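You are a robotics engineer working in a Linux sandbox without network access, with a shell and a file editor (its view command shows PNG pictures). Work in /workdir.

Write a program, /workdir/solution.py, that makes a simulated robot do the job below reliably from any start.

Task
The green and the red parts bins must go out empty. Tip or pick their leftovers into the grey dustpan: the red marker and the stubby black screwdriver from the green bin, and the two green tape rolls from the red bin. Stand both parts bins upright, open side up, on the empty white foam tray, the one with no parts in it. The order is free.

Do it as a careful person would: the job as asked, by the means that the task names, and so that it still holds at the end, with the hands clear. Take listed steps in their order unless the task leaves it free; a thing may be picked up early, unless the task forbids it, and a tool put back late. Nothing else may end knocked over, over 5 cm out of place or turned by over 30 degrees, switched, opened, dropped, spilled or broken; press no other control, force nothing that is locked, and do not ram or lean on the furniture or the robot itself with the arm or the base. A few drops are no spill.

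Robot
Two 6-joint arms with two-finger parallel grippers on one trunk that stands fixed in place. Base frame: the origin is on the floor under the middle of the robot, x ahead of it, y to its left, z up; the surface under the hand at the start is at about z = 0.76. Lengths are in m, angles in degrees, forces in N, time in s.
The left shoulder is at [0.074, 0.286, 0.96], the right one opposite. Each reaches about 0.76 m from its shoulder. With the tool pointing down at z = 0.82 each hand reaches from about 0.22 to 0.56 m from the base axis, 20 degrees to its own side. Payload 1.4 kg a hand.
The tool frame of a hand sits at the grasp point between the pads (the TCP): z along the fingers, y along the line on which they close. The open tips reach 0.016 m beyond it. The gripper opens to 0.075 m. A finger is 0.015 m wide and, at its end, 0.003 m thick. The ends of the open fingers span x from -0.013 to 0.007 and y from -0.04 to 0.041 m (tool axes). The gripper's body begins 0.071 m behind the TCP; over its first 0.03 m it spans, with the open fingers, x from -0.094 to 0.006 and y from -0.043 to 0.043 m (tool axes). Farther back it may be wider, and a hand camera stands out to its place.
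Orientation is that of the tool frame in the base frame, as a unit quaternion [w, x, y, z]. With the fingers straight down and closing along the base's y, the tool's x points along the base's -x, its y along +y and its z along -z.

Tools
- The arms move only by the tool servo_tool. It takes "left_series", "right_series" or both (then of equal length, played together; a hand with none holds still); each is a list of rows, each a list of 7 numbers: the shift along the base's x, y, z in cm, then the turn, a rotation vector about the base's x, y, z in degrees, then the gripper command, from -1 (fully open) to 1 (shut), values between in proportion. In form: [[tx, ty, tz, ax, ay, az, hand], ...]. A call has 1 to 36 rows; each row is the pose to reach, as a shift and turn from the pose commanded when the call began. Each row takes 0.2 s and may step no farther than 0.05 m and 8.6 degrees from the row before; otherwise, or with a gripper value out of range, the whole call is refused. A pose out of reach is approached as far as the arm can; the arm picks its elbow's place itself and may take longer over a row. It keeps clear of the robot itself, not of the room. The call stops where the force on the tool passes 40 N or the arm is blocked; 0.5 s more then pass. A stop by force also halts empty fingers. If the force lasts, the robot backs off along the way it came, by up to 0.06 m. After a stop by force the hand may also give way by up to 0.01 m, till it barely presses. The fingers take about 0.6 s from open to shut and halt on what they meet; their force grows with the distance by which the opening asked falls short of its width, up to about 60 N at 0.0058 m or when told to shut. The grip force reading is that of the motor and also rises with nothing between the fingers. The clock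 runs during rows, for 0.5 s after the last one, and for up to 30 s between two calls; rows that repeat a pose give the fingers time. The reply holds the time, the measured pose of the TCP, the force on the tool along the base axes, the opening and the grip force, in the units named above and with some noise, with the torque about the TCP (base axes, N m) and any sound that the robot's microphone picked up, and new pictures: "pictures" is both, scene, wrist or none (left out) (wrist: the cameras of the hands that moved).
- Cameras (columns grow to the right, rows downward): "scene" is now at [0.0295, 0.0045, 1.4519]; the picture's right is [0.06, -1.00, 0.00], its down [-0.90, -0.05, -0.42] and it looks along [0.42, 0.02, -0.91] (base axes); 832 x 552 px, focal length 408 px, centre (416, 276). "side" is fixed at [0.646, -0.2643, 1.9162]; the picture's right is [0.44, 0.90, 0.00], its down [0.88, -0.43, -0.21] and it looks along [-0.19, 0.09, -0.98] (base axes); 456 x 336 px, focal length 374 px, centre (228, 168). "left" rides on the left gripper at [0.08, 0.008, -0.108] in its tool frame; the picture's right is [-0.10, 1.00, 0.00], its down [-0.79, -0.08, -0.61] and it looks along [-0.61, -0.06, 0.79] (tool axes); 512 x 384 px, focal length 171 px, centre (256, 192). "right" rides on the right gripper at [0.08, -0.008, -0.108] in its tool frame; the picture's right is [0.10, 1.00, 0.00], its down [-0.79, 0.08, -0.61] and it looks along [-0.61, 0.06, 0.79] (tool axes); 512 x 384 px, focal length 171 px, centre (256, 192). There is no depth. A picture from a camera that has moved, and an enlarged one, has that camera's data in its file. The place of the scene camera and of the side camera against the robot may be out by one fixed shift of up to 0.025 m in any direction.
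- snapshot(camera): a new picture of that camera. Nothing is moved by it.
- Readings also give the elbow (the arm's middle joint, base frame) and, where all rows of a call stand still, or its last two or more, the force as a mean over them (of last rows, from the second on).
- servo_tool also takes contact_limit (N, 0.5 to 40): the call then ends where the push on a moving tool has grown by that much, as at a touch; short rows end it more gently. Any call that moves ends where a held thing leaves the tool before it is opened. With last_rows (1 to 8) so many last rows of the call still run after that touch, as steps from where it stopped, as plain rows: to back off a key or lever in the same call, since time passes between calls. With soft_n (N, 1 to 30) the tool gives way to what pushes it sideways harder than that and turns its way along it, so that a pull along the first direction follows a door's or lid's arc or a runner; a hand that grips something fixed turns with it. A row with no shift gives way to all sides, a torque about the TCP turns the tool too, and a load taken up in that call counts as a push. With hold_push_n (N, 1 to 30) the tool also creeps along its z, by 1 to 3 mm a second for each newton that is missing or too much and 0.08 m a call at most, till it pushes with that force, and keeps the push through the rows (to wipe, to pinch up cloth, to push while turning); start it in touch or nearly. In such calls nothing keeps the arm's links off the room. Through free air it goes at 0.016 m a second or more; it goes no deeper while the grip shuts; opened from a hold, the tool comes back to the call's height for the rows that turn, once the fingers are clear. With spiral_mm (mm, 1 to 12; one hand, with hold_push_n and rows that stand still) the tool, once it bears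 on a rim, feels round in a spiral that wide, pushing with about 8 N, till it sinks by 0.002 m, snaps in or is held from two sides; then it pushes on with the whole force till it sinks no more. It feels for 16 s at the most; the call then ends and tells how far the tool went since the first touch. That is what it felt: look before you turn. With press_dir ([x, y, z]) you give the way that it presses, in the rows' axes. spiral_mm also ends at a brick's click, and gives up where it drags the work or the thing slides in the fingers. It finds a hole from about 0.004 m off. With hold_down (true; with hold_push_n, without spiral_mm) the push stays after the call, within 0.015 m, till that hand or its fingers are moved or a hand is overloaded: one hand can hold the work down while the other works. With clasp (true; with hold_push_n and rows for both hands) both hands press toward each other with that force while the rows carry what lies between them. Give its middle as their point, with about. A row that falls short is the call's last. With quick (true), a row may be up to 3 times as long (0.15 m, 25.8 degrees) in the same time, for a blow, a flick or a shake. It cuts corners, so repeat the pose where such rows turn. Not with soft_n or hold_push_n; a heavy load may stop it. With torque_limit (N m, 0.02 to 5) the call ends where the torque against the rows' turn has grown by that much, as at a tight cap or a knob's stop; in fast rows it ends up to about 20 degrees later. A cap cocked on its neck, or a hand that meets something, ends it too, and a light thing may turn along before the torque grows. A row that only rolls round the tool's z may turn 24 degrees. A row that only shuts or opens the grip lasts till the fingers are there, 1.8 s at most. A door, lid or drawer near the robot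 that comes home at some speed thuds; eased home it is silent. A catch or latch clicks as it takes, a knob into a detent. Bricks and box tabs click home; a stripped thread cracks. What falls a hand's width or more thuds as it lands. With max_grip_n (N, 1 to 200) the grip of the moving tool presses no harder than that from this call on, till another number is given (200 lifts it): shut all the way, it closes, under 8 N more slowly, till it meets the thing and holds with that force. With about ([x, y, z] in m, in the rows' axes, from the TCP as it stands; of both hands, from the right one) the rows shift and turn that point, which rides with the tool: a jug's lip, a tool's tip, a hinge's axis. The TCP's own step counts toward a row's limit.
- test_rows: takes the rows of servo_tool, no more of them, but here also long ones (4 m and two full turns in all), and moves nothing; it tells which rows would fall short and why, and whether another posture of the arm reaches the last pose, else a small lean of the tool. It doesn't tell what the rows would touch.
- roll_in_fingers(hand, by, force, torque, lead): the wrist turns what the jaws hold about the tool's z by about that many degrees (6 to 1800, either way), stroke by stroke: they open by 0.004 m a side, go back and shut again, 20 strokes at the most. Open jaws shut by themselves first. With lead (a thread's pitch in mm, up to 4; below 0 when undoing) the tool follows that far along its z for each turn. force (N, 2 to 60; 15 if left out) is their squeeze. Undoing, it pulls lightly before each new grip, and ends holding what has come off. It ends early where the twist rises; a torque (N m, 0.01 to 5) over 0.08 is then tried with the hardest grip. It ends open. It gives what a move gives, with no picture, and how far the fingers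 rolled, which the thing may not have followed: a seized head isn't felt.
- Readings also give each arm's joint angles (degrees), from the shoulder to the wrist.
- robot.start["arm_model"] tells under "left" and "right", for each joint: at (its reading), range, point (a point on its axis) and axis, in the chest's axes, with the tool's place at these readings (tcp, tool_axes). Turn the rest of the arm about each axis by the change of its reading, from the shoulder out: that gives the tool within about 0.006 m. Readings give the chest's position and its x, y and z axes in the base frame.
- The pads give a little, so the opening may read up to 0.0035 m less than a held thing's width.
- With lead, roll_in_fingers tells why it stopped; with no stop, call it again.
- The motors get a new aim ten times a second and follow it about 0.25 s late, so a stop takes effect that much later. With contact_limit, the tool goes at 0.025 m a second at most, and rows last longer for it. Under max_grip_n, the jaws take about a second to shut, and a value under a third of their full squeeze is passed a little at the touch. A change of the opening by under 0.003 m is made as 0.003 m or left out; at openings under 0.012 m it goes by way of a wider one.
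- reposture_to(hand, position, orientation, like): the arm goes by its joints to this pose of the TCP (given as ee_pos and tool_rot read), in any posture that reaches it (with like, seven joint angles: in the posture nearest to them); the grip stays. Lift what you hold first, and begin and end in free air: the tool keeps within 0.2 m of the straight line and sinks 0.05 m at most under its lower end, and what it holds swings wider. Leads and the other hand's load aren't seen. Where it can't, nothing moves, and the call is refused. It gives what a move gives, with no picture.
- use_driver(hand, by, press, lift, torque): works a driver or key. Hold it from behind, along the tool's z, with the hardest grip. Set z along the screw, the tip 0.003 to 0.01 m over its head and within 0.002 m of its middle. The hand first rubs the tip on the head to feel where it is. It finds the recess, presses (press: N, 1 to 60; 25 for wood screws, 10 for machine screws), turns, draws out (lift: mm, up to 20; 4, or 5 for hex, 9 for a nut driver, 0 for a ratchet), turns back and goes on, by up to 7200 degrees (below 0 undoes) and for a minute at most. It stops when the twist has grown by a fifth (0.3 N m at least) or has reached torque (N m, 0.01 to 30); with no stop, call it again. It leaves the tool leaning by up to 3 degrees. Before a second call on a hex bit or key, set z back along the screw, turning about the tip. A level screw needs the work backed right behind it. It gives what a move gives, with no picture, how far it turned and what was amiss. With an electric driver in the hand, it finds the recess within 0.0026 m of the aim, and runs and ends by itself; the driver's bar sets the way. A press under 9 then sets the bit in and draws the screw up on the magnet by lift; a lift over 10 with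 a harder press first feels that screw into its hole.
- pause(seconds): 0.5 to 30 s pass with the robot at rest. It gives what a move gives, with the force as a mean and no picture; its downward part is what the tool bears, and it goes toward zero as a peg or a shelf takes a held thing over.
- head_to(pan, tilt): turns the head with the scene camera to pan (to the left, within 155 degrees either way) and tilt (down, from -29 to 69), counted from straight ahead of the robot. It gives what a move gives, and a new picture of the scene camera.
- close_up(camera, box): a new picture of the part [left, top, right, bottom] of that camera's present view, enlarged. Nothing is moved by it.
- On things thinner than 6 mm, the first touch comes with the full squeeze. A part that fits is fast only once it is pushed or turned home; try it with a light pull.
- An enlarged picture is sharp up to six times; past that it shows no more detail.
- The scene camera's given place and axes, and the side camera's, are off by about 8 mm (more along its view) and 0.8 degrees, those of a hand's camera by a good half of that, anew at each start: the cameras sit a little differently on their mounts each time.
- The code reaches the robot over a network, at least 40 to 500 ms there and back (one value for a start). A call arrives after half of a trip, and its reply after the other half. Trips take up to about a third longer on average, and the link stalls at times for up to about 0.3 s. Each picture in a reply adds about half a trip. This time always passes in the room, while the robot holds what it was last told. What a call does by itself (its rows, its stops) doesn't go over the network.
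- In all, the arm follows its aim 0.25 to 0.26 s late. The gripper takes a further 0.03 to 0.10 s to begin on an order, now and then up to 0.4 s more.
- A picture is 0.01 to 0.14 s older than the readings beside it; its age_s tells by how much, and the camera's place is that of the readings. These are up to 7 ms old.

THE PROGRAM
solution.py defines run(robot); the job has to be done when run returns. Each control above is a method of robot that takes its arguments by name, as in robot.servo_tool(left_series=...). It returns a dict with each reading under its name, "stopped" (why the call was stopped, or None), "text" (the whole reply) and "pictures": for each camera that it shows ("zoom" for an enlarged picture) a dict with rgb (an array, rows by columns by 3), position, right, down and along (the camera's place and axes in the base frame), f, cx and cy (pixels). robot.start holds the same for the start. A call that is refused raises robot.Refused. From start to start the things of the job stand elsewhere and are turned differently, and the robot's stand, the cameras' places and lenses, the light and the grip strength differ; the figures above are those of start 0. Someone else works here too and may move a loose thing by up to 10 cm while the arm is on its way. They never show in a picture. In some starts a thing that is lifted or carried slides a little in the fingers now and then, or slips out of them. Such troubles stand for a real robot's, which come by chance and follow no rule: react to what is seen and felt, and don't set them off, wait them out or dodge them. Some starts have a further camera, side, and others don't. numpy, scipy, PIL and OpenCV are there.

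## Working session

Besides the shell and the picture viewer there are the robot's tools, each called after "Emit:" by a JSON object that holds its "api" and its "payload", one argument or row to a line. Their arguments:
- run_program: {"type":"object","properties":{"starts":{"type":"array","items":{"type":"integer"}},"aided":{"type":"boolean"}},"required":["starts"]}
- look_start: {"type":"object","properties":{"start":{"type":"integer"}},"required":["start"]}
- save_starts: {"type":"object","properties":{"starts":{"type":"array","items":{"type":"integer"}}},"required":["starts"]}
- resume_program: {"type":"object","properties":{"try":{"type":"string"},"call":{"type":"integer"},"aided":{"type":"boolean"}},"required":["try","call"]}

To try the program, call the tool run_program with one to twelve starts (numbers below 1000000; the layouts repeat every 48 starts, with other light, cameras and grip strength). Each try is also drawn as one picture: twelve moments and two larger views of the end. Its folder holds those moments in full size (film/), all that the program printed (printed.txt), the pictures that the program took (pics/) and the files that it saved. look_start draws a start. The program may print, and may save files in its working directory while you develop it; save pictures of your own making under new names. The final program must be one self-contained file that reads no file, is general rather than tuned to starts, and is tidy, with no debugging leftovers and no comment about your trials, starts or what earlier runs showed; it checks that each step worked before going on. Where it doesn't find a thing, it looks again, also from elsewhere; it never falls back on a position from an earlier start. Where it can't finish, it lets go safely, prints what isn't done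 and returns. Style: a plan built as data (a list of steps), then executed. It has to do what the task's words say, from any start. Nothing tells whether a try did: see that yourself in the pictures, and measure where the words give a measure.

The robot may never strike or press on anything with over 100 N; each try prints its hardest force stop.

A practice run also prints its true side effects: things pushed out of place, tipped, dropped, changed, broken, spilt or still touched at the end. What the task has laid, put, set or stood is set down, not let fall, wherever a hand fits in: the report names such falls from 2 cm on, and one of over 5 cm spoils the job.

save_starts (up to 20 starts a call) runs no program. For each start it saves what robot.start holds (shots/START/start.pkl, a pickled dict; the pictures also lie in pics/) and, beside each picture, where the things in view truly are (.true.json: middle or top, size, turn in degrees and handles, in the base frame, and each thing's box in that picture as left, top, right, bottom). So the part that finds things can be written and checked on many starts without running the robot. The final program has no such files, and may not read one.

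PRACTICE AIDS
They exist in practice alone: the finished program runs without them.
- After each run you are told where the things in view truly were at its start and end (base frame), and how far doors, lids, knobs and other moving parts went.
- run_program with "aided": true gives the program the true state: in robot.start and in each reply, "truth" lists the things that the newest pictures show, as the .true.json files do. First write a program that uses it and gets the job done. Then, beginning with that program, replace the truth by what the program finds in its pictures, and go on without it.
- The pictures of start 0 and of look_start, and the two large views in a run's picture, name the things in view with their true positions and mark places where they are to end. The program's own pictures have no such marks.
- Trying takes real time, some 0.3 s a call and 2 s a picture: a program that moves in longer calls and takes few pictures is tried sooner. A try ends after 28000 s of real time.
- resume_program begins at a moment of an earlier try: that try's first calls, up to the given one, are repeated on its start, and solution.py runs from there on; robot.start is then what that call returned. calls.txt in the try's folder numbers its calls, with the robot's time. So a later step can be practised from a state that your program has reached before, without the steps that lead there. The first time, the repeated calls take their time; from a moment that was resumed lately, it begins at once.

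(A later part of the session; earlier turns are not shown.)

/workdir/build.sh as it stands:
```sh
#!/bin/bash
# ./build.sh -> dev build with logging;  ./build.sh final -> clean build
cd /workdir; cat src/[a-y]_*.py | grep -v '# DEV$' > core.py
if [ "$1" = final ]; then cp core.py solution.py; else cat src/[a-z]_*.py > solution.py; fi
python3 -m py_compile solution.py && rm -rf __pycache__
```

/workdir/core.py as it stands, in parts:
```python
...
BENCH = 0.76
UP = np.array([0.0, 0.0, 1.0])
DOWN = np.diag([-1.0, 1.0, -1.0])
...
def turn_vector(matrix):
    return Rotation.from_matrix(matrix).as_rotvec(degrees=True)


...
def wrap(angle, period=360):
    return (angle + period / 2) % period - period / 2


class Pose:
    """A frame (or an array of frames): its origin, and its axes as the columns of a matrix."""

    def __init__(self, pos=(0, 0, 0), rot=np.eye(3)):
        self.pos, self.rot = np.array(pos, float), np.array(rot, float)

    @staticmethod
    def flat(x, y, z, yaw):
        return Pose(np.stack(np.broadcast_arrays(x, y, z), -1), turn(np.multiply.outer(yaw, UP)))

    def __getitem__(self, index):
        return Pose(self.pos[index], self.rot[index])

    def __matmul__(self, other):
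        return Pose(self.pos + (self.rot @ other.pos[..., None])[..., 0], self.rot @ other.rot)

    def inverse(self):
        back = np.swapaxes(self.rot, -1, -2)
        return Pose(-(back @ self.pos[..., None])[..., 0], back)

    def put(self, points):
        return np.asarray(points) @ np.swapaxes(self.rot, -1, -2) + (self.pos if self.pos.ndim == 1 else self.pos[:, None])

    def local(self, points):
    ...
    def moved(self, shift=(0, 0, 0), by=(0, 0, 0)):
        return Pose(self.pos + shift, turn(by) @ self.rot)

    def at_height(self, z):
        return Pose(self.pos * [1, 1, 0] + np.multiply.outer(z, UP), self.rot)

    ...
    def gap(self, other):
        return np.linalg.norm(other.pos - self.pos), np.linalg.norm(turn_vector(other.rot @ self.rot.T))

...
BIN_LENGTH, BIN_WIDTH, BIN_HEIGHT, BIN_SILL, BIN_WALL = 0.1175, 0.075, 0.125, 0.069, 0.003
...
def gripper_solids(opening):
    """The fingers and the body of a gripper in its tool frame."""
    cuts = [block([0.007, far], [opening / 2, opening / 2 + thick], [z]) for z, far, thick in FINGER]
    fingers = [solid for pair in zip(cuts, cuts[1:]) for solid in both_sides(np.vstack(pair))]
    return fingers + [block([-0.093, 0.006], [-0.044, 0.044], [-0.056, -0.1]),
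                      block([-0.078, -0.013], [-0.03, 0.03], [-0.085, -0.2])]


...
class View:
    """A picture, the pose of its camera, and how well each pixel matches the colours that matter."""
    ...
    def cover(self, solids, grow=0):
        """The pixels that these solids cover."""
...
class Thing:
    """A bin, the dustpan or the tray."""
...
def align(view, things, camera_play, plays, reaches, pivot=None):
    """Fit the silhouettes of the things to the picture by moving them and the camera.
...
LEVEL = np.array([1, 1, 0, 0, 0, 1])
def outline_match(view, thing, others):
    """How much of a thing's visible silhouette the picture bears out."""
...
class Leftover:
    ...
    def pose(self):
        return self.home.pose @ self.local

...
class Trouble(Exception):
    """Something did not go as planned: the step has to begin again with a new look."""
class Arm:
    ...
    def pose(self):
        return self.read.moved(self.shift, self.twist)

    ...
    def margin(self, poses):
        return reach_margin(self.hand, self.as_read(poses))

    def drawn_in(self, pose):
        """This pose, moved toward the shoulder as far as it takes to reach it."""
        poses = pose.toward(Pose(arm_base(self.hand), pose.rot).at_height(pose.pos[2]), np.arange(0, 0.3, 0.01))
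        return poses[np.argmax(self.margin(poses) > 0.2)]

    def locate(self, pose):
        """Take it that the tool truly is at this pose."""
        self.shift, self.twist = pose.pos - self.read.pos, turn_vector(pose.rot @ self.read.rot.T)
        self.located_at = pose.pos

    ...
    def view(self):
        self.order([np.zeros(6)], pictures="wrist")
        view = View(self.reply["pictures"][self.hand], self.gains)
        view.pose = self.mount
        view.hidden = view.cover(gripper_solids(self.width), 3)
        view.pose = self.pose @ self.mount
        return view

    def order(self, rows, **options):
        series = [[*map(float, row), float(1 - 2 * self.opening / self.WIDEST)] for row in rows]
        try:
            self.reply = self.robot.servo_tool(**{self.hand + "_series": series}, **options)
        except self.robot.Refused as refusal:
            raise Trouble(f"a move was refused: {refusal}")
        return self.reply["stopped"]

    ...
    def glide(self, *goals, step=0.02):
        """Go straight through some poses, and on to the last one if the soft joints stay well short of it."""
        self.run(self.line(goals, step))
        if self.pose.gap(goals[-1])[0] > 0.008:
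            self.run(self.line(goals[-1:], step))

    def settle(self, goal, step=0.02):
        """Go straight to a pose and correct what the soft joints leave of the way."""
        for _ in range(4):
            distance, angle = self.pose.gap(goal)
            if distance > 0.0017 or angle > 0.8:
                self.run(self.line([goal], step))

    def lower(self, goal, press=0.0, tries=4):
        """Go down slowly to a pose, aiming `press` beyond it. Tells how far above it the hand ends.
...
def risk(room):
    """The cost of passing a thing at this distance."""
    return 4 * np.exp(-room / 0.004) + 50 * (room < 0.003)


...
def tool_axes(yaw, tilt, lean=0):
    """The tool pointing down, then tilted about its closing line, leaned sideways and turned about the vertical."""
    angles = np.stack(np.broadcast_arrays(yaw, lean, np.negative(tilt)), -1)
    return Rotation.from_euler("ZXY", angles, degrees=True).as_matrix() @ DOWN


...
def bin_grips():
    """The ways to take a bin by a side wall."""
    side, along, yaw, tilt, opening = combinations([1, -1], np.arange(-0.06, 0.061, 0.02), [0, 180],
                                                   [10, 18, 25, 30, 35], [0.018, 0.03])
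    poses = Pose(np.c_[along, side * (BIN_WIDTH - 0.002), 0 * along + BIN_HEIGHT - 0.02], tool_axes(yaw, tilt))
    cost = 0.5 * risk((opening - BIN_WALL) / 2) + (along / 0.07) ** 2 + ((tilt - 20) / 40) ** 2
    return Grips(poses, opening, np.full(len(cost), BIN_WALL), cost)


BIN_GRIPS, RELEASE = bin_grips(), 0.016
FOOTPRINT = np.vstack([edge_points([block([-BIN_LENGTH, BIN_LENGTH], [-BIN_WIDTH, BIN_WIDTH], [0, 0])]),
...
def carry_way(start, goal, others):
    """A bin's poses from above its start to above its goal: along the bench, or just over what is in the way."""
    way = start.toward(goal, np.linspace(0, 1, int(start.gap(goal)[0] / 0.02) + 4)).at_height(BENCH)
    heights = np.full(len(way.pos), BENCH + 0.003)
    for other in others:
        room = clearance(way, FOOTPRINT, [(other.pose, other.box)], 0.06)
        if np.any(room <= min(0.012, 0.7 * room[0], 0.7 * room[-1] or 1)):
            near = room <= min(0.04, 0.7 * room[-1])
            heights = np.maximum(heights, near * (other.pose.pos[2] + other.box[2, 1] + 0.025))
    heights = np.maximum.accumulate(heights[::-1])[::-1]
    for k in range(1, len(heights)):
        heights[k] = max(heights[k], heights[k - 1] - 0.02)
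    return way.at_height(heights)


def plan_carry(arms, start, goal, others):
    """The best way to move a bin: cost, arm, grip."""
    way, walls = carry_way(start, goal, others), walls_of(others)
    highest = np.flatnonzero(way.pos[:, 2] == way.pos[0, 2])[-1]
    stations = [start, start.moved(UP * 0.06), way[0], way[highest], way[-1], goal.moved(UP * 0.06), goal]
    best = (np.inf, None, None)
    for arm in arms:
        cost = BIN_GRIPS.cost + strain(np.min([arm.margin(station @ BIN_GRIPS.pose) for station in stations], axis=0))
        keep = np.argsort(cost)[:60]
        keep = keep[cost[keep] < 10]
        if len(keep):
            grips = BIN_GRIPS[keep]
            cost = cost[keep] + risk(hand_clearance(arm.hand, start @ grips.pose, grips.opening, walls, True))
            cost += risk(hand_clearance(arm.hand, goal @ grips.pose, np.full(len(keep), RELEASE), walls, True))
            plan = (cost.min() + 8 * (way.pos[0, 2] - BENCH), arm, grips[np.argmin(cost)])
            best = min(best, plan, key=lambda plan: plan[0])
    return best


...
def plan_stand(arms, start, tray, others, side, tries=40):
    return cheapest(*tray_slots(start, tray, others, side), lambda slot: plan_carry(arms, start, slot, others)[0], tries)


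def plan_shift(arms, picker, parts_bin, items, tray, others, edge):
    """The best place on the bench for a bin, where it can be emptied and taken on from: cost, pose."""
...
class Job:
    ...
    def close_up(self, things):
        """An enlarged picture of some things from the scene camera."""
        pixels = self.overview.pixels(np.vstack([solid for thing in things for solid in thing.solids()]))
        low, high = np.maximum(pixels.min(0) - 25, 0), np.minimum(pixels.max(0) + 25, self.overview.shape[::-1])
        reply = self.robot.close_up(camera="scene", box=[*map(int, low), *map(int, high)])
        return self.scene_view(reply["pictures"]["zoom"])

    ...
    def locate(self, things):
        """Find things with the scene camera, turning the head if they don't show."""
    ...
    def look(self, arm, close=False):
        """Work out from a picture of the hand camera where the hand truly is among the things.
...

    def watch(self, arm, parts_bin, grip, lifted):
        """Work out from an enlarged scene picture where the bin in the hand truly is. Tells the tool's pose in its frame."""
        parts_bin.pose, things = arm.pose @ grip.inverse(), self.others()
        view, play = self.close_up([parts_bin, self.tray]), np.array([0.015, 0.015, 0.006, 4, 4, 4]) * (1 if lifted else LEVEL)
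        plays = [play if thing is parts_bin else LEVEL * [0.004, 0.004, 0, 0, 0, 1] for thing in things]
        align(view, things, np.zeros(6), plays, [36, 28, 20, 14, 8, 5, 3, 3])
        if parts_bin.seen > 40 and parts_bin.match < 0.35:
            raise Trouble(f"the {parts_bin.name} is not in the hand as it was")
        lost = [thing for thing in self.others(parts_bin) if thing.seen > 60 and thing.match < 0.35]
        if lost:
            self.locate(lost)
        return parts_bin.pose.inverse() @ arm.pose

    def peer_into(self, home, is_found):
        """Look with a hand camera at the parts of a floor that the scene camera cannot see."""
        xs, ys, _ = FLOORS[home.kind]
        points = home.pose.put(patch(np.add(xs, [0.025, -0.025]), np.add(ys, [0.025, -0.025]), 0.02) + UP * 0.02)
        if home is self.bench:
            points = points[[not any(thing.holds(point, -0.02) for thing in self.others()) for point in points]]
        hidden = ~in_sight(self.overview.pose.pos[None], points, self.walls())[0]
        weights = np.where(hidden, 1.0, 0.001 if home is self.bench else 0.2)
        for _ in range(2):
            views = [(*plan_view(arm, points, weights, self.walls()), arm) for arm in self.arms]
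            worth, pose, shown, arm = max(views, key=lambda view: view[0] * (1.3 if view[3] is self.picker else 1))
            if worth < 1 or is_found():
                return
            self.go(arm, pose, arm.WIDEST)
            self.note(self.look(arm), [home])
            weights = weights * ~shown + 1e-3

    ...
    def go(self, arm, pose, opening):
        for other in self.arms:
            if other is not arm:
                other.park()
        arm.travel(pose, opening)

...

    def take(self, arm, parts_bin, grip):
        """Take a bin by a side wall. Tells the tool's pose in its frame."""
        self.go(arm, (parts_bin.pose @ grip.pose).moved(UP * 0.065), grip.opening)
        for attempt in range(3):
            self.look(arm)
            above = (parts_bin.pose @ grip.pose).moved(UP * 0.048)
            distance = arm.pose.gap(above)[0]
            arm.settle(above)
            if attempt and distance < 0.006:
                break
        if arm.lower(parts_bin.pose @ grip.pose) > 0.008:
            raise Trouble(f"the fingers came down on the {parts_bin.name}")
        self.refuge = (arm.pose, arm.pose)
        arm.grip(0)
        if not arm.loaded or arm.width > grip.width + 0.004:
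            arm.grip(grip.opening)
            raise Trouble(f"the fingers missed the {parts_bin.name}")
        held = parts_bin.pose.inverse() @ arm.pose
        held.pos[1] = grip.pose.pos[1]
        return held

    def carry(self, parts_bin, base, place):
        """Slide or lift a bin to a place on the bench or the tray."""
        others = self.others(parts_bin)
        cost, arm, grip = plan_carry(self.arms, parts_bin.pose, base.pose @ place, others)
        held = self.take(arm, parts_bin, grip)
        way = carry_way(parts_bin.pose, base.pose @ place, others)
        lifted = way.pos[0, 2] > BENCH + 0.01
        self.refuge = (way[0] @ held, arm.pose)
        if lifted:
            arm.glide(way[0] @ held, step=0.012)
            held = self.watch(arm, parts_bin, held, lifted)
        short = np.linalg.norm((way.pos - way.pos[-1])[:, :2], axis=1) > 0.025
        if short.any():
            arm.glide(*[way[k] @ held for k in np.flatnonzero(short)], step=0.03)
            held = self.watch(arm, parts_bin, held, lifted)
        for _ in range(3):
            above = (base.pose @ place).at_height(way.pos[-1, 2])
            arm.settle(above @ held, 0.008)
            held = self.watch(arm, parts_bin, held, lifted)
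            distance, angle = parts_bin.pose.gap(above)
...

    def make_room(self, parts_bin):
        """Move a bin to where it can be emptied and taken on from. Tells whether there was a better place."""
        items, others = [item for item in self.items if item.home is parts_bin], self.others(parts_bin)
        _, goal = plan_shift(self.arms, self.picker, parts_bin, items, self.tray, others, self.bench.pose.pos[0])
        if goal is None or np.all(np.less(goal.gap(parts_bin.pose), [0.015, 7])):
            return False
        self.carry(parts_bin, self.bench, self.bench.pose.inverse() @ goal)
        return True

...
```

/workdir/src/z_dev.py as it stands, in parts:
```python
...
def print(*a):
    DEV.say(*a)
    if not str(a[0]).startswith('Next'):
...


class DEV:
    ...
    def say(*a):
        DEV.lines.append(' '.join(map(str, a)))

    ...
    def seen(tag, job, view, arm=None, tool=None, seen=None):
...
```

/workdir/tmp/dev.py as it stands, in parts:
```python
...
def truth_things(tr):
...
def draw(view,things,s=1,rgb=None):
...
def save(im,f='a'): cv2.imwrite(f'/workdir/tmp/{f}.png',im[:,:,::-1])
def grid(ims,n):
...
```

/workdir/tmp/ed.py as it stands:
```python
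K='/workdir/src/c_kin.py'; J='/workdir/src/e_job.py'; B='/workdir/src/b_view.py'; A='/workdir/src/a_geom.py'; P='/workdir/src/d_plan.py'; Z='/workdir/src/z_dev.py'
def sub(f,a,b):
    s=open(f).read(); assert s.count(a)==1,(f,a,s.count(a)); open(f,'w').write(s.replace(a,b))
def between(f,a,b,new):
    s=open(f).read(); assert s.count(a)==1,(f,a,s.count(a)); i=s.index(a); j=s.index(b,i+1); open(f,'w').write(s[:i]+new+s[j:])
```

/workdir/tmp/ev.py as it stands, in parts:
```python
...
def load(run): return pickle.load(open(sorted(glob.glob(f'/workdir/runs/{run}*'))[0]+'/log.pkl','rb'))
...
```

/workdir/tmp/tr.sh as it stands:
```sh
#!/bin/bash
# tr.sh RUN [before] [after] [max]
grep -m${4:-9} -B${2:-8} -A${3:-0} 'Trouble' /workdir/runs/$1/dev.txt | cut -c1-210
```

View /workdir/tmp/a.png

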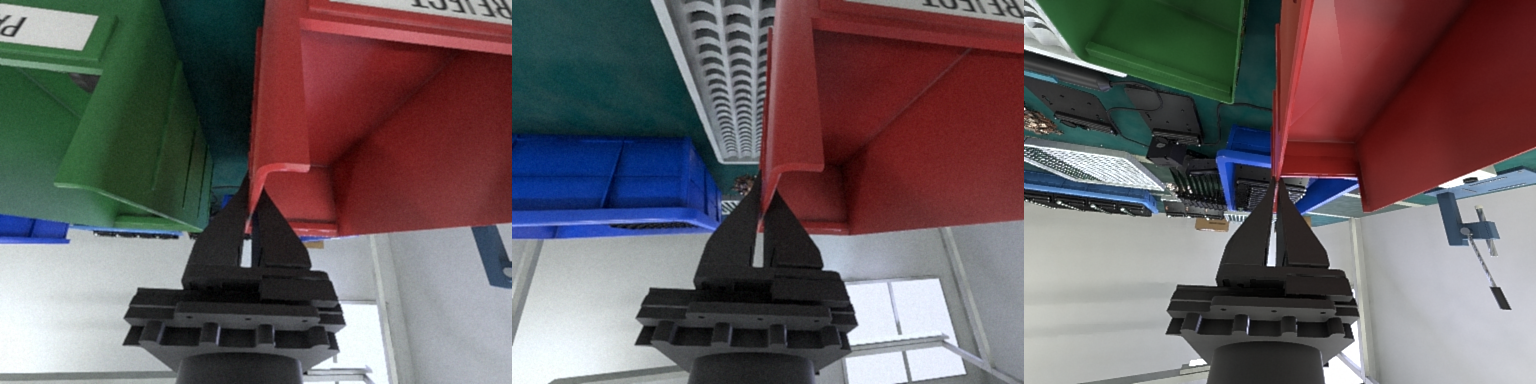

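```bash
cd /workdir/tmp; cat dev.py | head -60; cat > hs.py <<'EOF'
from ev import *
import cv2, time
ims=[]
def grasp(view, held, mount):
    fits=[]
    for drop in (0,.015,.03):
        trial=Thing('red bin','bin','red',Pose()); tool=held.moved(UP*drop); view.pose=tool@mount
        align(view,[trial],[0.008,0.001,0.012,1.5,5,1],[np.zeros(6)],[30,20,12,8,5,3],tool.pos)
        t=view.pose@mount.inverse()
        fits.append((outline_match(view,trial,[]),t)); print('   ',drop,round(fits[-1][0],2),trial.seen,np.round(1000*(t.pos-held.pos),1),np.round(turn_vector(t.rot@held.rot.T),1))
    return max(fits,key=lambda f:f[0])
for r,src in [('015_start23','013_start23'),('016_start23','013_start23'),('014_start27','013_start27')]:
    snap,p=pickle.load(open(f'/workdir/runs/{r}/shot.pkl','rb'))
    D=load(src); vs=[v for v in D['views'] if v['hand']=='right']
    w=[v for v in D['views'] if v['tag']=='watch' and np.linalg.norm(Pose(*v['things']['red bin']).pos-Pose(*v['prior']).pos)<.2 and v['prior'][0][2]>.95][0]
    v=[v for v in vs if v['call']<w['call']][-1]
    mount=Pose(*v['mount']); tool=Pose(*v['pose'])@mount.inverse(); held=Pose(*v['things']['red bin']).inverse()@tool
    held.pos[2]=BIN_HEIGHT-.02; held.pos[1]=np.sign(held.pos[1])*.073
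    print(r,held.pos,turn_vector(held.rot@DOWN.T))
    V=View(snap['pictures']['right'],v['gains']); V.pose=mount; V.hidden=V.cover(gripper_solids(p['right_width']),3)
    t0=time.time(); s,t=grasp(V,held,mount); print(time.time()-t0)
    V.pose=t@mount
    ims.append(draw(V,[Thing('red bin','bin','red',Pose())],1))
save(grid(ims,3))
EOF
python3 hs.py
```

```text
import sys,pickle,json,glob; sys.path.insert(0,'/workdir')
from core import *
np.set_printoptions(linewidth=200,suppress=True,precision=3)
def truth_things(tr):
    out={}
    for t in tr:
        if 'centre' not in t: continue
        c=t['centre']
        if t['name']=='red reject bin': out['red']=Thing('red','bin','red',Pose.flat(c[0],c[1],c[2]-.0625,t['yaw']-90))
        if t['name']=='green parts bin': out['green']=Thing('green','bin','green',Pose.flat(c[0],c[1],c[2]-.0625,t['yaw']-90))
        if t['name']=='dustpan': out['pan']=Thing('pan','pan','grey',Pose.flat(c[0],c[1],.76,t['yaw']))
        if t['name']=='side base tray' and c[0]<.7: out['tray']=Thing('tray','tray','white',Pose.flat(c[0],c[1],.76,t['yaw']+90))
    return out
def draw(view,things,s=1,rgb=None):
    im=(np.clip(view.rgb,0,1)**0.75*255).astype('uint8') if rgb is None else rgb.copy()
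    im[view.hidden>.5]//=2
    im=cv2.resize(im,None,fx=s,fy=s,interpolation=cv2.INTER_CUBIC)
    for t in things:
        p,n=visible_outline(view,t,things)
        if not len(p): continue
        m,c=view.edge_offsets(t.colour,p,n,3)
        for q,mm,cc in zip(view.pixels(p),m,c):
            cv2.circle(im,tuple(np.int32(((q+.5)*s-.5)*8)),8,(255,255,0) if cc and abs(mm)<2 else (255,0,255),-1,shift=3)
    return im
def save(im,f='a'): cv2.imwrite(f'/workdir/tmp/{f}.png',im[:,:,::-1])
def grid(ims,n):
    ims=list(ims)+[np.zeros_like(ims[0])]*(-len(ims)%n)
    return np.vstack([np.hstack(ims[k:k+n]) for k in range(0,len(ims),n)])
def P(p): return f'{p.pos} yaw {p.yaw:.1f} tilt {p.tilt:.1f}'
015_start23 [0.04  0.073 0.105] [ -54.885   -0.386 -171.291]
    0 0.92 72 [-0.5 -0.9 -5.6] [-2.8 -0.1 -0.2]
    0.015 0.91 72 [-0.5 -1.  -5.3] [-2.7 -0.1 -0.2]
    0.03 0.91 71 [-0.5 -1.1 -5.1] [-2.6 -0.1 -0.1]
0.03563857078552246
016_start23 [0.04  0.073 0.105] [ -54.885   -0.386 -171.291]
    0 0.9 73 [-0.7 -0.8 -2.7] [-2.4  0.  -0.4]
    0.015 0.9 73 [-0.8 -0.8 -2.6] [-2.3  0.  -0.4]
    0.03 0.89 73 [-0.8 -1.  -2.2] [-2.2  0.  -0.4]
0.03328704833984375
014_start27 [ 0.001 -0.073  0.105] [ -0.195 -35.091  -0.396]
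    0 0.87 98 [ 3.5  0.3 32.6] [3.8 2.6 0.2]
    0.015 0.87 98 [ 3.4  0.4 32.9] [3.7 2.6 0.2]
    0.03 0.84 106 [ 3.2  0.7 32.3] [ 3.8  2.5 -0.1]
0.03548002243041992
```

View /workdir/tmp/a.png

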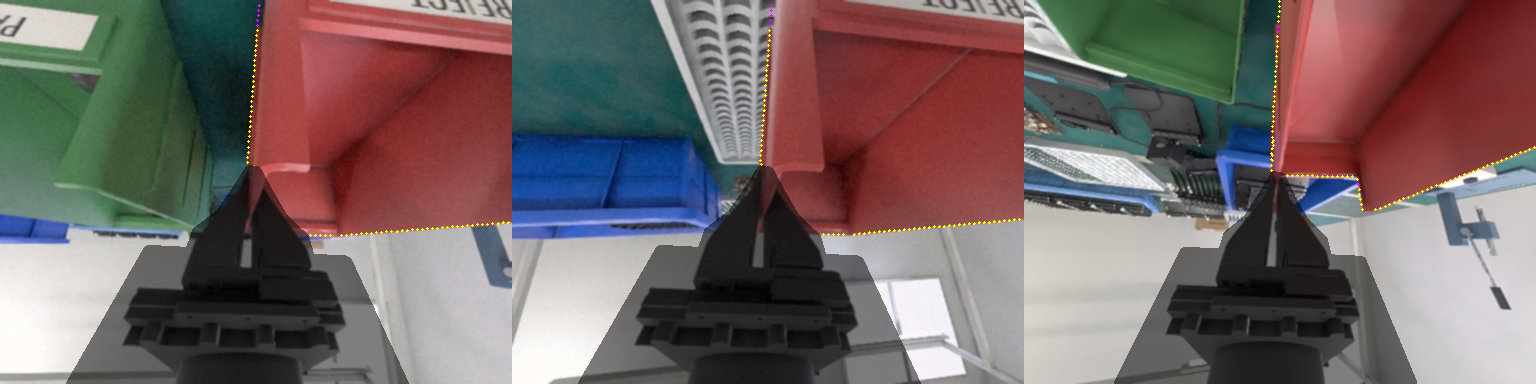

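```bash
cd /workdir/tmp; python3 sl.py 010 011 012 013; ./tr.sh 013_start25 6 0 3; ./tr.sh 013_start28 6 0 2
```

```text
/010_start6
   red r@102-115 f53 up0.13  10/6 6/5 4/3 4/2 2/1 2/1 2/1 2/1 w 0.0027
/010_start8
   red r@84-97 f57 up0.13  10/6 -4/6 3/1 4/0 4/0 3/1 2/1 3/1 2/1 w 0.0027
/011_start2
   red r@70-84 f60 up0.13  11/6 1/6 6/1 6/0 6/0 7/1 6/1 6/2 6/1 7/1 w 0.0027
/011_start3
   stubb@150-154 f21 up0.14 SLIP 1/1 -2/2 -2/2 w 0.0337
/011_start4
   insul@34-48 f21 up0.14 SLIP 17/1 14/2 15/2 15/1 15/1 15/1 15/2 15/2 13/1 9/0 3/0 2/0 w 0.0599
   red r@88-101 f53 up0.13  24/4 21/6 22/3 25/2 22/3 24/2 22/3 23/3 22/2 w 0.0027
   stubb@185-187 f21 up0.12 SLIP 15/30 w 0.0334
   green@201-215 f53 up0.07  13/4 3/5 5/3 7/2 8/1 7/2 7/1 7/2 7/2 7/1 w 0.0029
/011_start7
   insul@18 SLIP at once
   red r@98-111 f55 up0.14  4/4 1/7 9/2 9/2 11/2 10/2 11/1 11/1 12/1 w 0.0029
012_start12
   red r@60-73 f57 up0.15  5/4 3/2 -10/5 -4/2 -4/2 -3/2 -3/2 -1/2 -1/3 w 0.0029
   green@176-192 f57 up0.06  8/3 13/1 13/5 13/6 12/6 11/6 10/5 10/4 9/4 7/2 6/2 8/2 w 0.0029
012_start17
   red r@129-143 f54 up0.15  4/5 2/1 -15/9 -6/3 -6/3 -4/3 -4/3 -5/3 -5/3 -5/3 w 0.0027
012_start18
   insul@58 SLIP at once
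   marke@155 SLIP at once
012_start20
   red r@74-88 f57 up0.14  7/5 4/2 -17/8 -14/6 -11/3 -11/3 -10/3 -10/3 -10/3 -10/3 w 0.0027
013_start23
   red r@89-103 f50 up0.15  8/6 3/2 20/7 22/7 26/1 26/1 26/1 27/1 26/1 26/2 w 0.0029
013_start27
   red r@77-81 f58 up0.15 SLIP 36/5 35/4 w 0.0022
013_start29
   stubb@171-180 f22 up0.13  1/2 2/1 -10/4 -10/4 -11/1 -11/1 -11/2 -12/1 w 0.036
013_start63
   red r@83-95 f54 up0.14  12/6 9/2 4/4 7/4 6/1 4/3 4/3 3/3 w 0.0029
   settle [-0.0012 -0.0004 -0.0022] 0.6
  [56] look tra 0.93/14 red 0.97/92 gre 0.96/76 d [-0.1 -1.8  0.4] [ 0.1 -0.4 -0. ]
   settle [ 0.      0.0005 -0.0009] 0.3
   lower None [-0.0005 -0.0021 -0.0016] [-4.4, -6.6, 0.7]
   width 0.0029
  [64] watch tra 0.99/90 red 1.00/51 gre 0.67/3 dus 0.98/62 d [-1.4 -4.5 -3.7] [ 0.3 -1.6 -0.2]
Trouble: a pose is out of reach
--
   settle [ 0.0011 -0.0011 -0.0005] 0.3
  [79] look tra 0.93/14 red 0.92/91 gre 0.97/75 d [ 0.2 -0.3 -0.2] [ 0.1 -0.4 -0.1]
   settle [ 0.0002 -0.0011 -0.0007] 0.2
   lower None [-0.0002 -0.0002  0.0019] [-0.9, -2.3, 1.3]
   width 0.0029
  [85] watch tra 0.99/90 red 0.98/52 gre 0.67/3 dus 0.94/63 d [-3.7 -3.9 -3.8] [ 0.1 -1.5 -0.3]
Trouble: a pose is out of reach
--
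  [103] look tra 1.00/14 red 0.91/93 gre 0.88/76 d [ 0.7  0.1 -0.8] [-0.1 -0.4 -0.3]
   settle [-0.0006  0.0001 -0.0003] 0.5
   lower None [-0.0013  0.0008  0.0052] [0.5, 0.0, 2.0]
   lower None [-0.0001 -0.0005 -0.0005] [-0.5, 1.1, 2.0]
   width 0.0029
  [111] watch tra 1.00/86 red 1.00/53 gre 0.75/4 dus 0.97/64 d [-1.4 -4.6 -4.1] [ 0.2 -1.6 -0.2]
Trouble: a pose is out of reach
  [56] look tra 1.00/21 red 0.92/106 gre 0.86/88 d [-19.4  -1.7   0. ] [-0.8 -0.7  0.2]
   settle [0.0005 0.0012 0.0007] 0.3
  [59] look tra 1.00/14 red 0.89/124 gre 0.90/78 d [ 1.9  1.2 -1. ] [-0.2 -0.2 -0.4]
   settle [-0.0012 -0.      0.0028] 0.2
   lower None [-0.0004 -0.     -0.0008] [-0.7, -0.4, 1.0]
   width 0.0027
Trouble: a pose is out of reach
--
  [80] look tra 1.00/15 red 0.85/149 gre 0.87/76 d [ 2.   0.4 -1.4] [-0.1 -0.2 -0.4]
   settle [ 0.0005 -0.     -0.0009] 0.3
   lower None [-0.001   0.0004  0.0064] [1.7, 1.4, 2.1]
   lower None [0.0008 0.0002 0.0002] [-3.1, -4.2, -1.1]
   width 0.0027
  [87] watch tra 1.00/85 red 0.98/52 gre 0.92/13 dus 1.00/59 d [ 0.5 -4.1 -2. ] [-0.4 -0.7 -0.6]
Trouble: a pose is out of reach
```

```bash
cd /workdir; grep -h "carry" runs/01[23]_start*/dev.txt | awk '{print $2,$4,$5,$6,$7,$8,$9,$10,$11,$12,$13,$14,$15}' | head -90
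```

```text
red 2.3 right [-0.02 0.073 0.105] 0.018 [-0.028 -0.09 0.02 ] 180.0 
green 0.1 right [0. 0.073 0.105] 0.03 [ 0.11 -0.02 0. ] -172.71291194484462
green 0.5 right [ 0. -0.073 0.105] 0.03 [0. 0.086 0.02 ] 180.0
red 0.1 left [0. 0.073 0.105] 0.03 [0.11 0.14 0. ] 3.9437885339814476 
red 1.8 right [-0.02 -0.073 0.105] 0.03 [-0.028 -0.094 0.02 ] -2.8521006764352806e-16 
green 0.1 right [0. 0.073 0.105] 0.03 [0.11 0.03 0. ] -164.43579054901363 
green 0.6 right [ 0. -0.073 0.105] 0.03 [-0. 0.086 0.02 ] 180.0
red 1.9 right [-0.02 0.073 0.105] 0.018 [-0. -0.094 0.02 ] 180.0 
green 0.1 left [0. 0.073 0.105] 0.03 [ 0.11 -0.01 0. ] -26.54047087512998
green 0.7 right [0. 0.073 0.105] 0.03 [0. 0.082 0.02 ] -1.4441748052553305e-15 
red 0.1 left [0. 0.073 0.105] 0.03 [0.11 0.13 0. ] 1.6643156248845494 
red 2.1 right [-0.04 -0.073 0.105] 0.03 [ 0. -0.094 0.02 ] -6.354232158596784e-17
green 0.1 right [0. 0.073 0.105] 0.03 [ 0.11 -0.03 0. ] -179.9524825230872
green 0.5 right [ 0. -0.073 0.105] 0.03 [-0.014 0.09 0.02 ] 180.0
red 2.2 right [0. 0.073 0.105] 0.018 [-0.028 -0.09 0.02 ] 180.0 
green 0.1 right [0. 0.073 0.105] 0.03 [ 0.11 -0. 0. ] -172.798490866226
green 0.5 right [ 0. -0.073 0.105] 0.03 [0. 0.086 0.02 ] 180.0
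red 0.1 left [0. 0.073 0.105] 0.03 [0.095 0.08 0. ] -10.822164718403647 
red 1.3 right [ 0. -0.073 0.105] 0.03 [-0.028 -0.094 0.02 ] -1.275610030789717e-15
green 0.1 right [0. 0.073 0.105] 0.03 [0.11 0.02 0. ] -172.44952101381338 
green 0.6 right [ 0. -0.073 0.105] 0.03 [0. 0.082 0.02 ] 180.0
red 0.2 left [ 0. -0.073 0.105] 0.03 [0.095 0.12 0. ] 176.34535547323512
red 2.5 right [0.06 0.073 0.105] 0.03 [ 0. -0.094 0.02 ] 180.0
green 0.2 right [0. 0.073 0.105] 0.03 [0.11 0.06 0. ] -157.6833766458023 
green 0.8 right [ 0.02 -0.073 0.105] 0.03 [-0.028 0.086 0.02 ] 180.0
green 0.8 right [ 0.02 -0.073 0.105] 0.03 [0. 0.086 0.02 ] 180.0
green 0.8 right [ 0.02 -0.073 0.105] 0.03 [-0.014 0.086 0.02 ] 180.0
green 0.8 right [ 0.02 -0.073 0.105] 0.03 [-0.028 0.086 0.02 ] 180.0
green 0.7 right [ 0.02 -0.073 0.105] 0.03 [-0.028 0.086 0.02 ] 180.0
green 0.7 right [ 0.02 -0.073 0.105] 0.03 [0. 0.086 0.02 ] 180.0
green 0.7 right [ 0.02 -0.073 0.105] 0.03 [-0.014 0.086 0.02 ] 180.0
red 1.5 right [0. 0.073 0.105] 0.03 [-0. -0.094 0.02 ] 180.0 
green 0.5 right [ 0. -0.073 0.105] 0.03 [-0.028 0.086 0.02 ] 180.0
red 2.7 right [-0.02 -0.073 0.105] 0.018 [-0.028 -0.094 0.02 ] -9.792393075567176e-16 
green 0.1 right [0. 0.073 0.105] 0.03 [0.11 0.01 0. ] -162.44481519523796 
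green 0.5 right [ 0. -0.073 0.105] 0.03 [-0. 0.086 0.02 ] 180.0
red 3.1 right [-0.06 -0.073 0.105] 0.018 [ 0. -0.094 0.02 ] 1.3695568179186563e-15
green 0.1 left [ 0. -0.073 0.105] 0.03 [ 0.11 -0.03 0. ]
green 0.5 right [ 0. -0.073 0.105] 0.03 [0. 0.09 0.02] 180.0 
red 0.2 left [ 0. -0.073 0.105] 0.03 [0.095 0.12 0. ] 176.12222794622554
red 2.5 right [0.06 0.073 0.105] 0.03 [ 0. -0.094 0.02 ] 180.0
green 0.1 right [0. 0.073 0.105] 0.03 [0.11 0.05 0. ] -165.16046584634293 
green 0.9 right [ 0.02 -0.073 0.105] 0.03 [-0.028 0.086 0.02 ] 180.0
red 0.1 left [0. 0.073 0.105] 0.03 [0.11 0.02 0. ] -8.215951670889236 
red 1.7 right [-0.02 -0.073 0.105] 0.03 [-0.028 -0.094 0.02 ] 1.0671354666993398e-15 
green 0.1 right [0. 0.073 0.105] 0.03 [ 0.11 -0.02 0. ] -174.85334474503546
green 0.5 right [ 0. -0.073 0.105] 0.03 [0. 0.09 0.02] 180.0 
red 0.2 left [ 0. -0.073 0.105] 0.03 [0.11 0.03 0. ] -179.10436176544292
red 2.1 right [0.04 0.073 0.105] 0.03 [-0.028 -0.09 0.02 ] 180.0 
green 0.1 right [0. 0.073 0.105] 0.03 [0.095 0.01 0. ] -168.18027044984984 
green 0.1 left [ 0. -0.073 0.105] 0.03 [ 0.11 -0. 0. ]
green 0.6 right [ 0. -0.073 0.105] 0.03 [0. 0.086 0.02 ] 180.0
red 2.7 right [-0.06 -0.073 0.105] 0.018 [ 0. -0.094 0.02 ] -8.074673894097611e-17
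green 0.1 right [ 0. -0.073 0.105] 0.03 [0.11 0.09 0. ] -18.034151904227176
green 0.9 right [ 0. -0.073 0.105] 0.03 [0. 0.094 0.02 ] 3.5467268836313805e-18
red 2.2 right [0.04 0.073 0.105] 0.03 [-0.028 -0.09 0.02 ] 180.0 
red 2.3 right [0.04 0.073 0.105] 0.03 [-0.028 -0.09 0.02 ] 180.0 
red 2.2 right [0.04 0.073 0.105] 0.03 [-0.028 -0.09 0.02 ] 180.0 
red 2.2 right [0.04 0.073 0.105] 0.03 [-0.028 -0.09 0.02 ] 180.0 
green 0.5 right [ 0. -0.073 0.105] 0.03 [0. 0.086 0.02 ] 180.0
red 0.1 left [0. 0.073 0.105] 0.03 [0.11 0.08 0. ] -2.1208899889010326 
red 1.3 right [ 0. -0.073 0.105] 0.03 [-0.028 -0.09 0.02 ] -1.26423534845473e-17
green 0.1 right [0. 0.073 0.105] 0.03 [ 0.11 -0.02 0. ] -171.80613017950824
green 0.5 right [ 0. -0.073 0.105] 0.03 [0. 0.086 0.02 ] 180.0
red 1.9 right [ 0. -0.073 0.105] 0.018 [-0.028 -0.09 0.02 ] -2.649862921098219e-17
red 1.3 right [0. 0.073 0.105] 0.03 [-0.028 -0.09 0.02 ] 1.0698642628008552e-15 
green 0.1 right [0. 0.073 0.105] 0.03 [0.11 0.05 0. ] 152.8878455365181 
green 0.6 right [0. 0.073 0.105] 0.03 [-0. 0.086 0.02 ] 180.0 
red 2.1 right [-0.02 -0.073 0.105] 0.03 [-0.028 -0.094 0.02 ] 6.112638425576904e-17 
red 2.3 right [-0.04 -0.073 0.105] 0.03 [-0.028 -0.094 0.02 ] 3.3884233872224485e-17 
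red 2.2 right [-0.04 -0.073 0.105] 0.03 [-0.028 -0.094 0.02 ] 1.0531970753284012e-17 
green 0.5 right [ 0. -0.073 0.105] 0.03 [0. 0.086 0.02 ] 180.0
red 1.4 right [ 0. -0.073 0.105] 0.03 [-0.028 -0.094 0.02 ] 9.025401735460318e-17
green 0.1 left [0. 0.073 0.105] 0.03 [ 0.11 -0.02 0. ] -22.90185939128521
green 0.6 right [0. 0.073 0.105] 0.03 [0. 0.09 0.02] 2.173471440442879e-16  
red 0.1 left [0. 0.073 0.105] 0.03 [0.11 0.13 0. ] 2.469744042984771 
red 1.7 right [-0.02 -0.073 0.105] 0.03 [ 0. -0.094 0.02 ] 4.696981375161418e-16
green 0.1 right [0. 0.073 0.105] 0.03 [ 0.11 -0.04 0. ] -172.25868236580638
green 0.5 right [ 0. -0.073 0.105] 0.03 [0. 0.086 0.02 ] 180.0
```

```bash
cd /workdir/tmp; cat > e1.py <<'EOF'
from ed import *
sub(P,'''    poses = Pose(np.c_[along, side * (BIN_WIDTH - 0.002), 0 * along + BIN_HEIGHT - 0.02], tool_axes(yaw, tilt))
    cost = 0.5 * risk((opening - BIN_WALL) / 2) + (along / 0.07) ** 2 + ((tilt - 20) / 40) ** 2''',
'''    depth = np.where(tilt > 30, 0.022, 0.03)
    poses = Pose(np.c_[along, side * (BIN_WIDTH - 0.002), BIN_HEIGHT - depth], tool_axes(yaw, tilt))
    cost = 0.5 * risk((opening - BIN_WALL) / 2) + (along / 0.07) ** 2 + ((tilt - 20) / 40) ** 2''')
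sub(P,'''BIN_GRIPS, RELEASE = bin_grips(), 0.016''','''BIN_GRIPS, RELEASE, HEADROOM = bin_grips(), 0.016, 0.045''')
sub(P,'''other.box[2, 1] + 0.025))''','''other.box[2, 1] + HEADROOM))''')
sub(P,'''    stations = [start, start.moved(UP * 0.06), way[0], way[highest], way[-1], goal.moved(UP * 0.06), goal]''',
'''    stations = [start, start.moved(UP * 0.07), way[0], way[highest], way[-1], goal.moved(UP * 0.07), goal]''')
EOF
python3 e1.py; cd ..; ./build.sh; cat > tmp/pc.py <<'EOF'
from ev import *
import core, time
class FA(Arm):
    def __init__(s,h): s.hand=h; s.shift=np.zeros(3); s.twist=np.zeros(3)
arms=[FA('left'),FA('right')]
def marg(start,goal,others):
    c,arm,g=plan_carry(arms,start,goal,others)
    if arm is None: return 'none'
    way=carry_way(start,goal,others)
    return f"c{c:.1f} {arm.hand[0]} m{arm.margin(way[0]@g.pose):.2f}/{arm.margin(way@g.pose).min():.2f} al{g.pose.pos[0]:.2f} t{180-g.pose.tilt:.0f}"
for s in range(30):
    tr=json.load(open(f'/workdir/shots/{s}/pics/000_scene.true.json'))
    tr=tr if isinstance(tr,list) else tr.get('things',tr)
    T=truth_things(tr)
    if len(T)<4: print(s,'missing',list(T)); continue
    red=T['red']; others=[T[k] for k in T if k!='red']; edge=T['tray'].pose.pos[0]-.185
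    c,slot=plan_stand(arms,red.pose,T['tray'],others,1)
    out=f"{s:2d} red {red.pose.pos[:2]} gr {T['green'].pose.pos[:2]} | {c:.1f} "+(marg(red.pose,slot,others) if slot else '')
    c2,goal=plan_shift(arms,arms[0],red,[],T['tray'],others,edge)
    c3,slot=plan_stand(arms,goal,T['tray'],others,1)
    print(out,'| shift',goal.pos[:2],f'{wrap(goal.yaw-red.pose.yaw):.0f} {c3:.1f}',marg(goal,slot,others))
EOF
cd tmp; ls ../shots/0/pics; python3 pc.py
```

```text
000_left.json
000_left.png
000_left.true.json
000_right.json
000_right.png
000_right.true.json
000_scene.json
000_scene.png
000_scene.true.json
000_side.json
000_side.png
000_side.true.json
 0 red [0.4   0.019] gr [ 0.365 -0.153] | 3.1 c2.7 r m0.48/0.48 al0.06 t35 | shift [0.385 0.04 ] -8 2.1 c1.7 r m1.97/1.97 al0.00 t35
 1 red [0.51 0.07] gr [ 0.478 -0.101] | 56.7 c56.4 r m0.81/0.81 al0.06 t35 | shift [0.485 0.09 ] 0 2.9 c2.6 r m0.51/0.51 al0.04 t35
 2 red [0.51 0.07] gr [ 0.496 -0.105] | 3.7 c3.3 r m0.81/0.81 al0.06 t35 | shift [0.485 0.08 ] 0 2.6 c2.3 r m0.71/0.71 al0.04 t35
 3 red [0.492 0.097] gr [ 0.51 -0.12] | 3.0 c2.6 r m0.55/0.55 al-0.06 t35 | shift [0.485 0.08 ] 0 2.5 c2.1 r m0.68/0.68 al-0.04 t35
 4 red [0.509 0.077] gr [ 0.46 -0.12] | 3.0 c2.6 r m0.73/0.73 al-0.06 t35 | shift [0.435 0.08 ] 0 2.0 c1.7 r m0.90/0.90 al0.00 t35
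 5 red [0.516 0.04 ] gr [ 0.441 -0.149] | 2.6 c2.2 r m0.77/0.77 al0.04 t35 | shift [0.48 0.04] 0 2.4 c2.1 r m0.74/0.74 al0.00 t35
 6 red [0.516 0.111] gr [ 0.51 -0.07] | 57.8 c57.4 r m0.14/0.14 al0.06 t35 | shift [0.47 0.12] -8 3.4 c3.0 r m0.52/0.52 al0.06 t35
 7 red [0.46 0.07] gr [ 0.463 -0.118] | 2.8 c2.5 r m0.99/0.99 al0.02 t35 | shift [0.435 0.09 ] 0 2.1 c1.7 r m1.02/1.02 al0.02 t35
 8 red [0.564 0.031] gr [ 0.51 -0.17] | 3.3 c2.9 r m0.41/0.41 al0.06 t35 | shift [0.53 0.03] 0 2.5 c2.1 r m0.72/0.72 al0.04 t35
 9 red [0.428 0.032] gr [ 0.43  -0.174] | 1.9 c1.5 r m0.92/0.92 al0.00 t25 | shift [0.43 0.04] 8 1.9 c1.5 r m0.84/0.84 al0.00 t25
10 missing ['pan', 'green', 'red']
11 red [0.417 0.077] gr [ 0.41 -0.12] | 2.0 c1.6 r m0.83/0.83 al0.00 t35 | shift [0.4  0.08] 8 1.9 c1.6 r m1.05/1.05 al0.00 t30
12 red [0.429 0.064] gr [ 0.46 -0.12] | 2.8 c2.4 r m0.95/0.95 al-0.02 t35 | shift [0.435 0.08 ] -8 2.0 c1.7 r m0.82/0.82 al0.00 t35
13 red [0.53  0.115] gr [ 0.46 -0.07] | inf  | shift [0.435 0.13 ] -8 2.7 c2.3 r m0.58/0.58 al-0.04 t35
14 red [0.38  0.084] gr [ 0.411 -0.113] | 2.6 c2.2 r m1.36/1.36 al-0.02 t35 | shift [0.415 0.09 ] 0 2.1 c1.7 r m1.00/1.00 al0.00 t35
15 red [0.539 0.116] gr [ 0.46 -0.07] | inf  | shift [0.435 0.13 ] 0 2.7 c2.3 r m0.53/0.53 al-0.04 t35
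16 red [0.46 0.07] gr [ 0.483 -0.117] | 2.7 c2.3 r m0.99/0.99 al0.02 t35 | shift [0.435 0.08 ] 0 2.1 c1.7 r m0.88/0.88 al0.00 t35
17 red [0.428 0.073] gr [ 0.46 -0.12] | 2.0 c1.6 r m0.86/0.86 al0.00 t35 | shift [0.435 0.08 ] 8 2.0 c1.7 r m0.80/0.80 al0.00 t35
18 red [0.573 0.115] gr [ 0.51 -0.07] | inf  | shift [0.47 0.12] 8 3.5 c3.1 r m0.28/0.28 al0.06 t35
19 red [0.389 0.132] gr [ 0.41 -0.07] | 2.2 c1.8 r m1.04/1.04 al0.02 t35 | shift [0.385 0.13 ] -8 2.1 c1.8 r m0.94/0.94 al0.02 t35
20 red [0.48  0.072] gr [ 0.443 -0.11 ] | 3.5 c3.1 r m0.63/0.63 al-0.02 t35 | shift [0.435 0.08 ] -8 2.1 c1.8 r m1.09/1.09 al-0.02 t35
21 red [0.379 0.107] gr [ 0.41 -0.07] | 2.9 c2.5 r m1.08/1.08 al-0.02 t35 | shift [0.385 0.13 ] 8 2.1 c1.8 r m0.91/0.91 al-0.02 t35
22 red [0.503 0.029] gr [ 0.414 -0.156] | 2.3 c1.9 r m0.75/0.75 al0.02 t35 | shift [0.48 0.04] 8 2.1 c1.8 r m0.77/0.77 al0.00 t35
23 missing ['pan', 'green', 'red']
24 red [0.454 0.13 ] gr [ 0.491 -0.068] | 3.3 c2.9 r m0.51/0.51 al-0.06 t35 | shift [0.435 0.13 ] 0 2.8 c2.4 r m0.78/0.78 al-0.06 t35
25 red [0.429 0.132] gr [ 0.41 -0.07] | inf  | shift [0.385 0.13 ] 8 2.2 c1.8 r m0.76/0.76 al0.02 t35
26 red [0.524 0.09 ] gr [ 0.46 -0.12] | inf  | shift [0.435 0.08 ] 0 2.0 c1.7 r m0.83/0.83 al0.00 t35
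27 red [0.449 0.073] gr [ 0.41 -0.12] | 2.5 c2.1 r m0.80/0.80 al0.00 t35 | shift [0.43 0.08] -15 2.0 c1.6 r m0.95/0.95 al0.00 t35
28 red [0.441 0.123] gr [ 0.41 -0.07] | inf  | shift [0.385 0.13 ] 15 2.1 c1.8 r m0.89/0.89 al-0.02 t35
29 red [0.447 0.035] gr [ 0.359 -0.16 ] | 2.0 c1.6 r m1.12/1.12 al0.00 t30 | shift [0.43 0.04] 0 1.9 c1.5 r m0.83/0.83 al0.00 t25
```

```bash
cd /workdir/tmp; cat > e2.py <<'EOF'
from ed import *
between(J,'''    def watch(self, arm, parts_bin, grip, lifted):''','''    def peer_into''','''    def watch(self, arm, parts_bin, taken, lifted):
        """See how a bin hangs in the fingers and where it truly is. Tells the tool's pose in its frame."""
        held = arm.hold_on(parts_bin, taken) if lifted else taken
        parts_bin.pose, things = arm.pose @ held.inverse(), self.others()
        play = np.array([0.015, 0.015, 0.006, 4, 4, 4]) * (1 if lifted else LEVEL)
        plays = [play if thing is parts_bin else LEVEL * [0.004, 0.004, 0, 0, 0, 1] for thing in things]
        view = self.close_up([parts_bin, self.tray])
        align(view, things, np.zeros(6), plays, [36, 28, 20, 14, 8, 5, 3, 3])
        DEV.seen("watch", self, view, arm, arm.pose, parts_bin.pose @ held)  # DEV
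        if not arm.loaded or (parts_bin.seen > 40 and parts_bin.match < 0.35):
            raise Trouble(f"the {parts_bin.name} is not in the hand as it was")
        arm.locate(parts_bin.pose @ held)
        lost = [thing for thing in self.others(parts_bin) if thing.seen > 60 and thing.match < 0.35]
        if lost:
            self.locate(lost)
        return held

''')
sub(K,'''    def order(self, rows, **options):''','''    def hold_on(self, thing, taken):
        """The tool's pose in the frame of the thing that it holds, which may have slid since it was taken."""
        view, shape = self.view(), Thing(thing.name, thing.kind, thing.colour, Pose())
        view.pose = taken @ self.mount
        align(view, [shape], [0.008, 0.001, 0.012, 1, 5, 1], [np.zeros(6)], [40, 30, 20, 12, 8, 5, 3], taken.pos)
        DEV.hold(self, view, shape, taken)  # DEV
        return view.pose @ self.mount.inverse() if shape.seen > 30 and shape.match > 0.5 else taken

    def order(self, rows, **options):''')
sub(Z,'''    @staticmethod
    def noted(''','''    @staticmethod
    def hold(arm, view, shape, taken):
        t = view.pose @ arm.mount.inverse()
        DEV.say(f'  [{len(DEV.log)}] hold {shape.match:.2f}/{shape.seen} d {np.round((t.pos - taken.pos) * 1000, 1)} {np.round(turn_vector(t.rot @ taken.rot.T), 1)} w {arm.width}')
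        DEV.views.append(dict(call=len(DEV.log), tag='hold', hand=arm.hand, pose=(view.pose.pos, view.pose.rot), prior=(taken.pos, taken.rot),
                              mount=(arm.mount.pos, arm.mount.rot), gains=arm.gains, hidden=np.packbits(view.hidden > .5), edge=0,
                              things={shape.name: (shape.pose.pos, shape.pose.rot)}))

    @staticmethod
    def noted(''')
between(J,'''    def take(self, arm, parts_bin, grip):''','''    def make_room''','''    def take(self, arm, parts_bin, grip):
        """Take a bin by a side wall. Tells the tool's pose in its frame."""
        self.go(arm, parts_bin.pose @ grip.pose.at_height(BIN_HEIGHT + 0.045), grip.opening)
        for attempt in range(3):
            self.look(arm)
            above = parts_bin.pose @ grip.pose.at_height(BIN_HEIGHT + 0.028)
            distance = arm.pose.gap(above)[0]
            arm.settle(above)
            if attempt and distance < 0.006:
                break
        if arm.lower(parts_bin.pose @ grip.pose) > 0.008:
            raise Trouble(f"the fingers came down on the {parts_bin.name}")
        self.refuge = (arm.pose, arm.pose)
        arm.grip(0)
        DEV.say("   width", arm.width)  # DEV
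        if not arm.loaded or arm.width > grip.width + 0.004:
            arm.grip(grip.opening)
            raise Trouble(f"the fingers missed the {parts_bin.name}")
        taken = parts_bin.pose.inverse() @ arm.pose
        taken.pos[1] = grip.pose.pos[1]
        return taken

    def carry(self, parts_bin, base, place):
        """Slide or lift a bin to a place on the bench or the tray."""
        others, start = self.others(parts_bin), parts_bin.pose
        _, arm, grip = plan_carry(self.arms, start, base.pose @ place, others)
        DEV.say("   carry", parts_bin.name, round(_, 1), arm.hand, grip.pose.pos, grip.opening, place.pos, round(place.yaw), "tilt", round(180 - grip.pose.tilt))  # DEV
        held = taken = self.take(arm, parts_bin, grip)
        way = carry_way(parts_bin.pose, base.pose @ place, others)
        lifted, start = way.pos[0, 2] > BENCH + 0.01, parts_bin.pose
        if lifted:
            self.refuge = (arm.drawn_in(way[0] @ held), arm.pose)
            arm.glide(self.refuge[0], step=0.012)
            held = self.watch(arm, parts_bin, taken, lifted)
            self.refuge = (arm.pose, start @ held)
            if held.pos[2] > taken.pos[2] + 0.015:
                raise Trouble(f"the {parts_bin.name} has slid in the fingers")
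        short = np.linalg.norm((way.pos - way.pos[-1])[:, :2], axis=1) > 0.025
        if short.any():
            arm.glide(*[arm.drawn_in(way[k] @ held) for k in np.flatnonzero(short)], step=0.03)
            held = self.watch(arm, parts_bin, taken, lifted)
        for _ in range(3):
            above = (base.pose @ place).at_height(way.pos[-1, 2])
            arm.settle(above @ held, 0.008)
            held = self.watch(arm, parts_bin, taken, lifted)
            distance, angle = parts_bin.pose.gap(above)
            if distance < 0.007 and angle < 2.5:
                break
        goal = base.pose @ place
        self.refuge = (above @ held, goal @ held)
        if above.pos[2] > goal.pos[2] + 0.02:
            arm.settle(goal.moved(UP * 0.016) @ held, 0.005)
        if arm.lower(goal @ held, press=0.006) > 0.016:
            raise Trouble(f"something is under the {parts_bin.name}")
        arm.grip(RELEASE)
        parts_bin.pose = goal

''')
EOF
python3 e2.py; cd ..; ./build.sh
```

```text
(no output)
```

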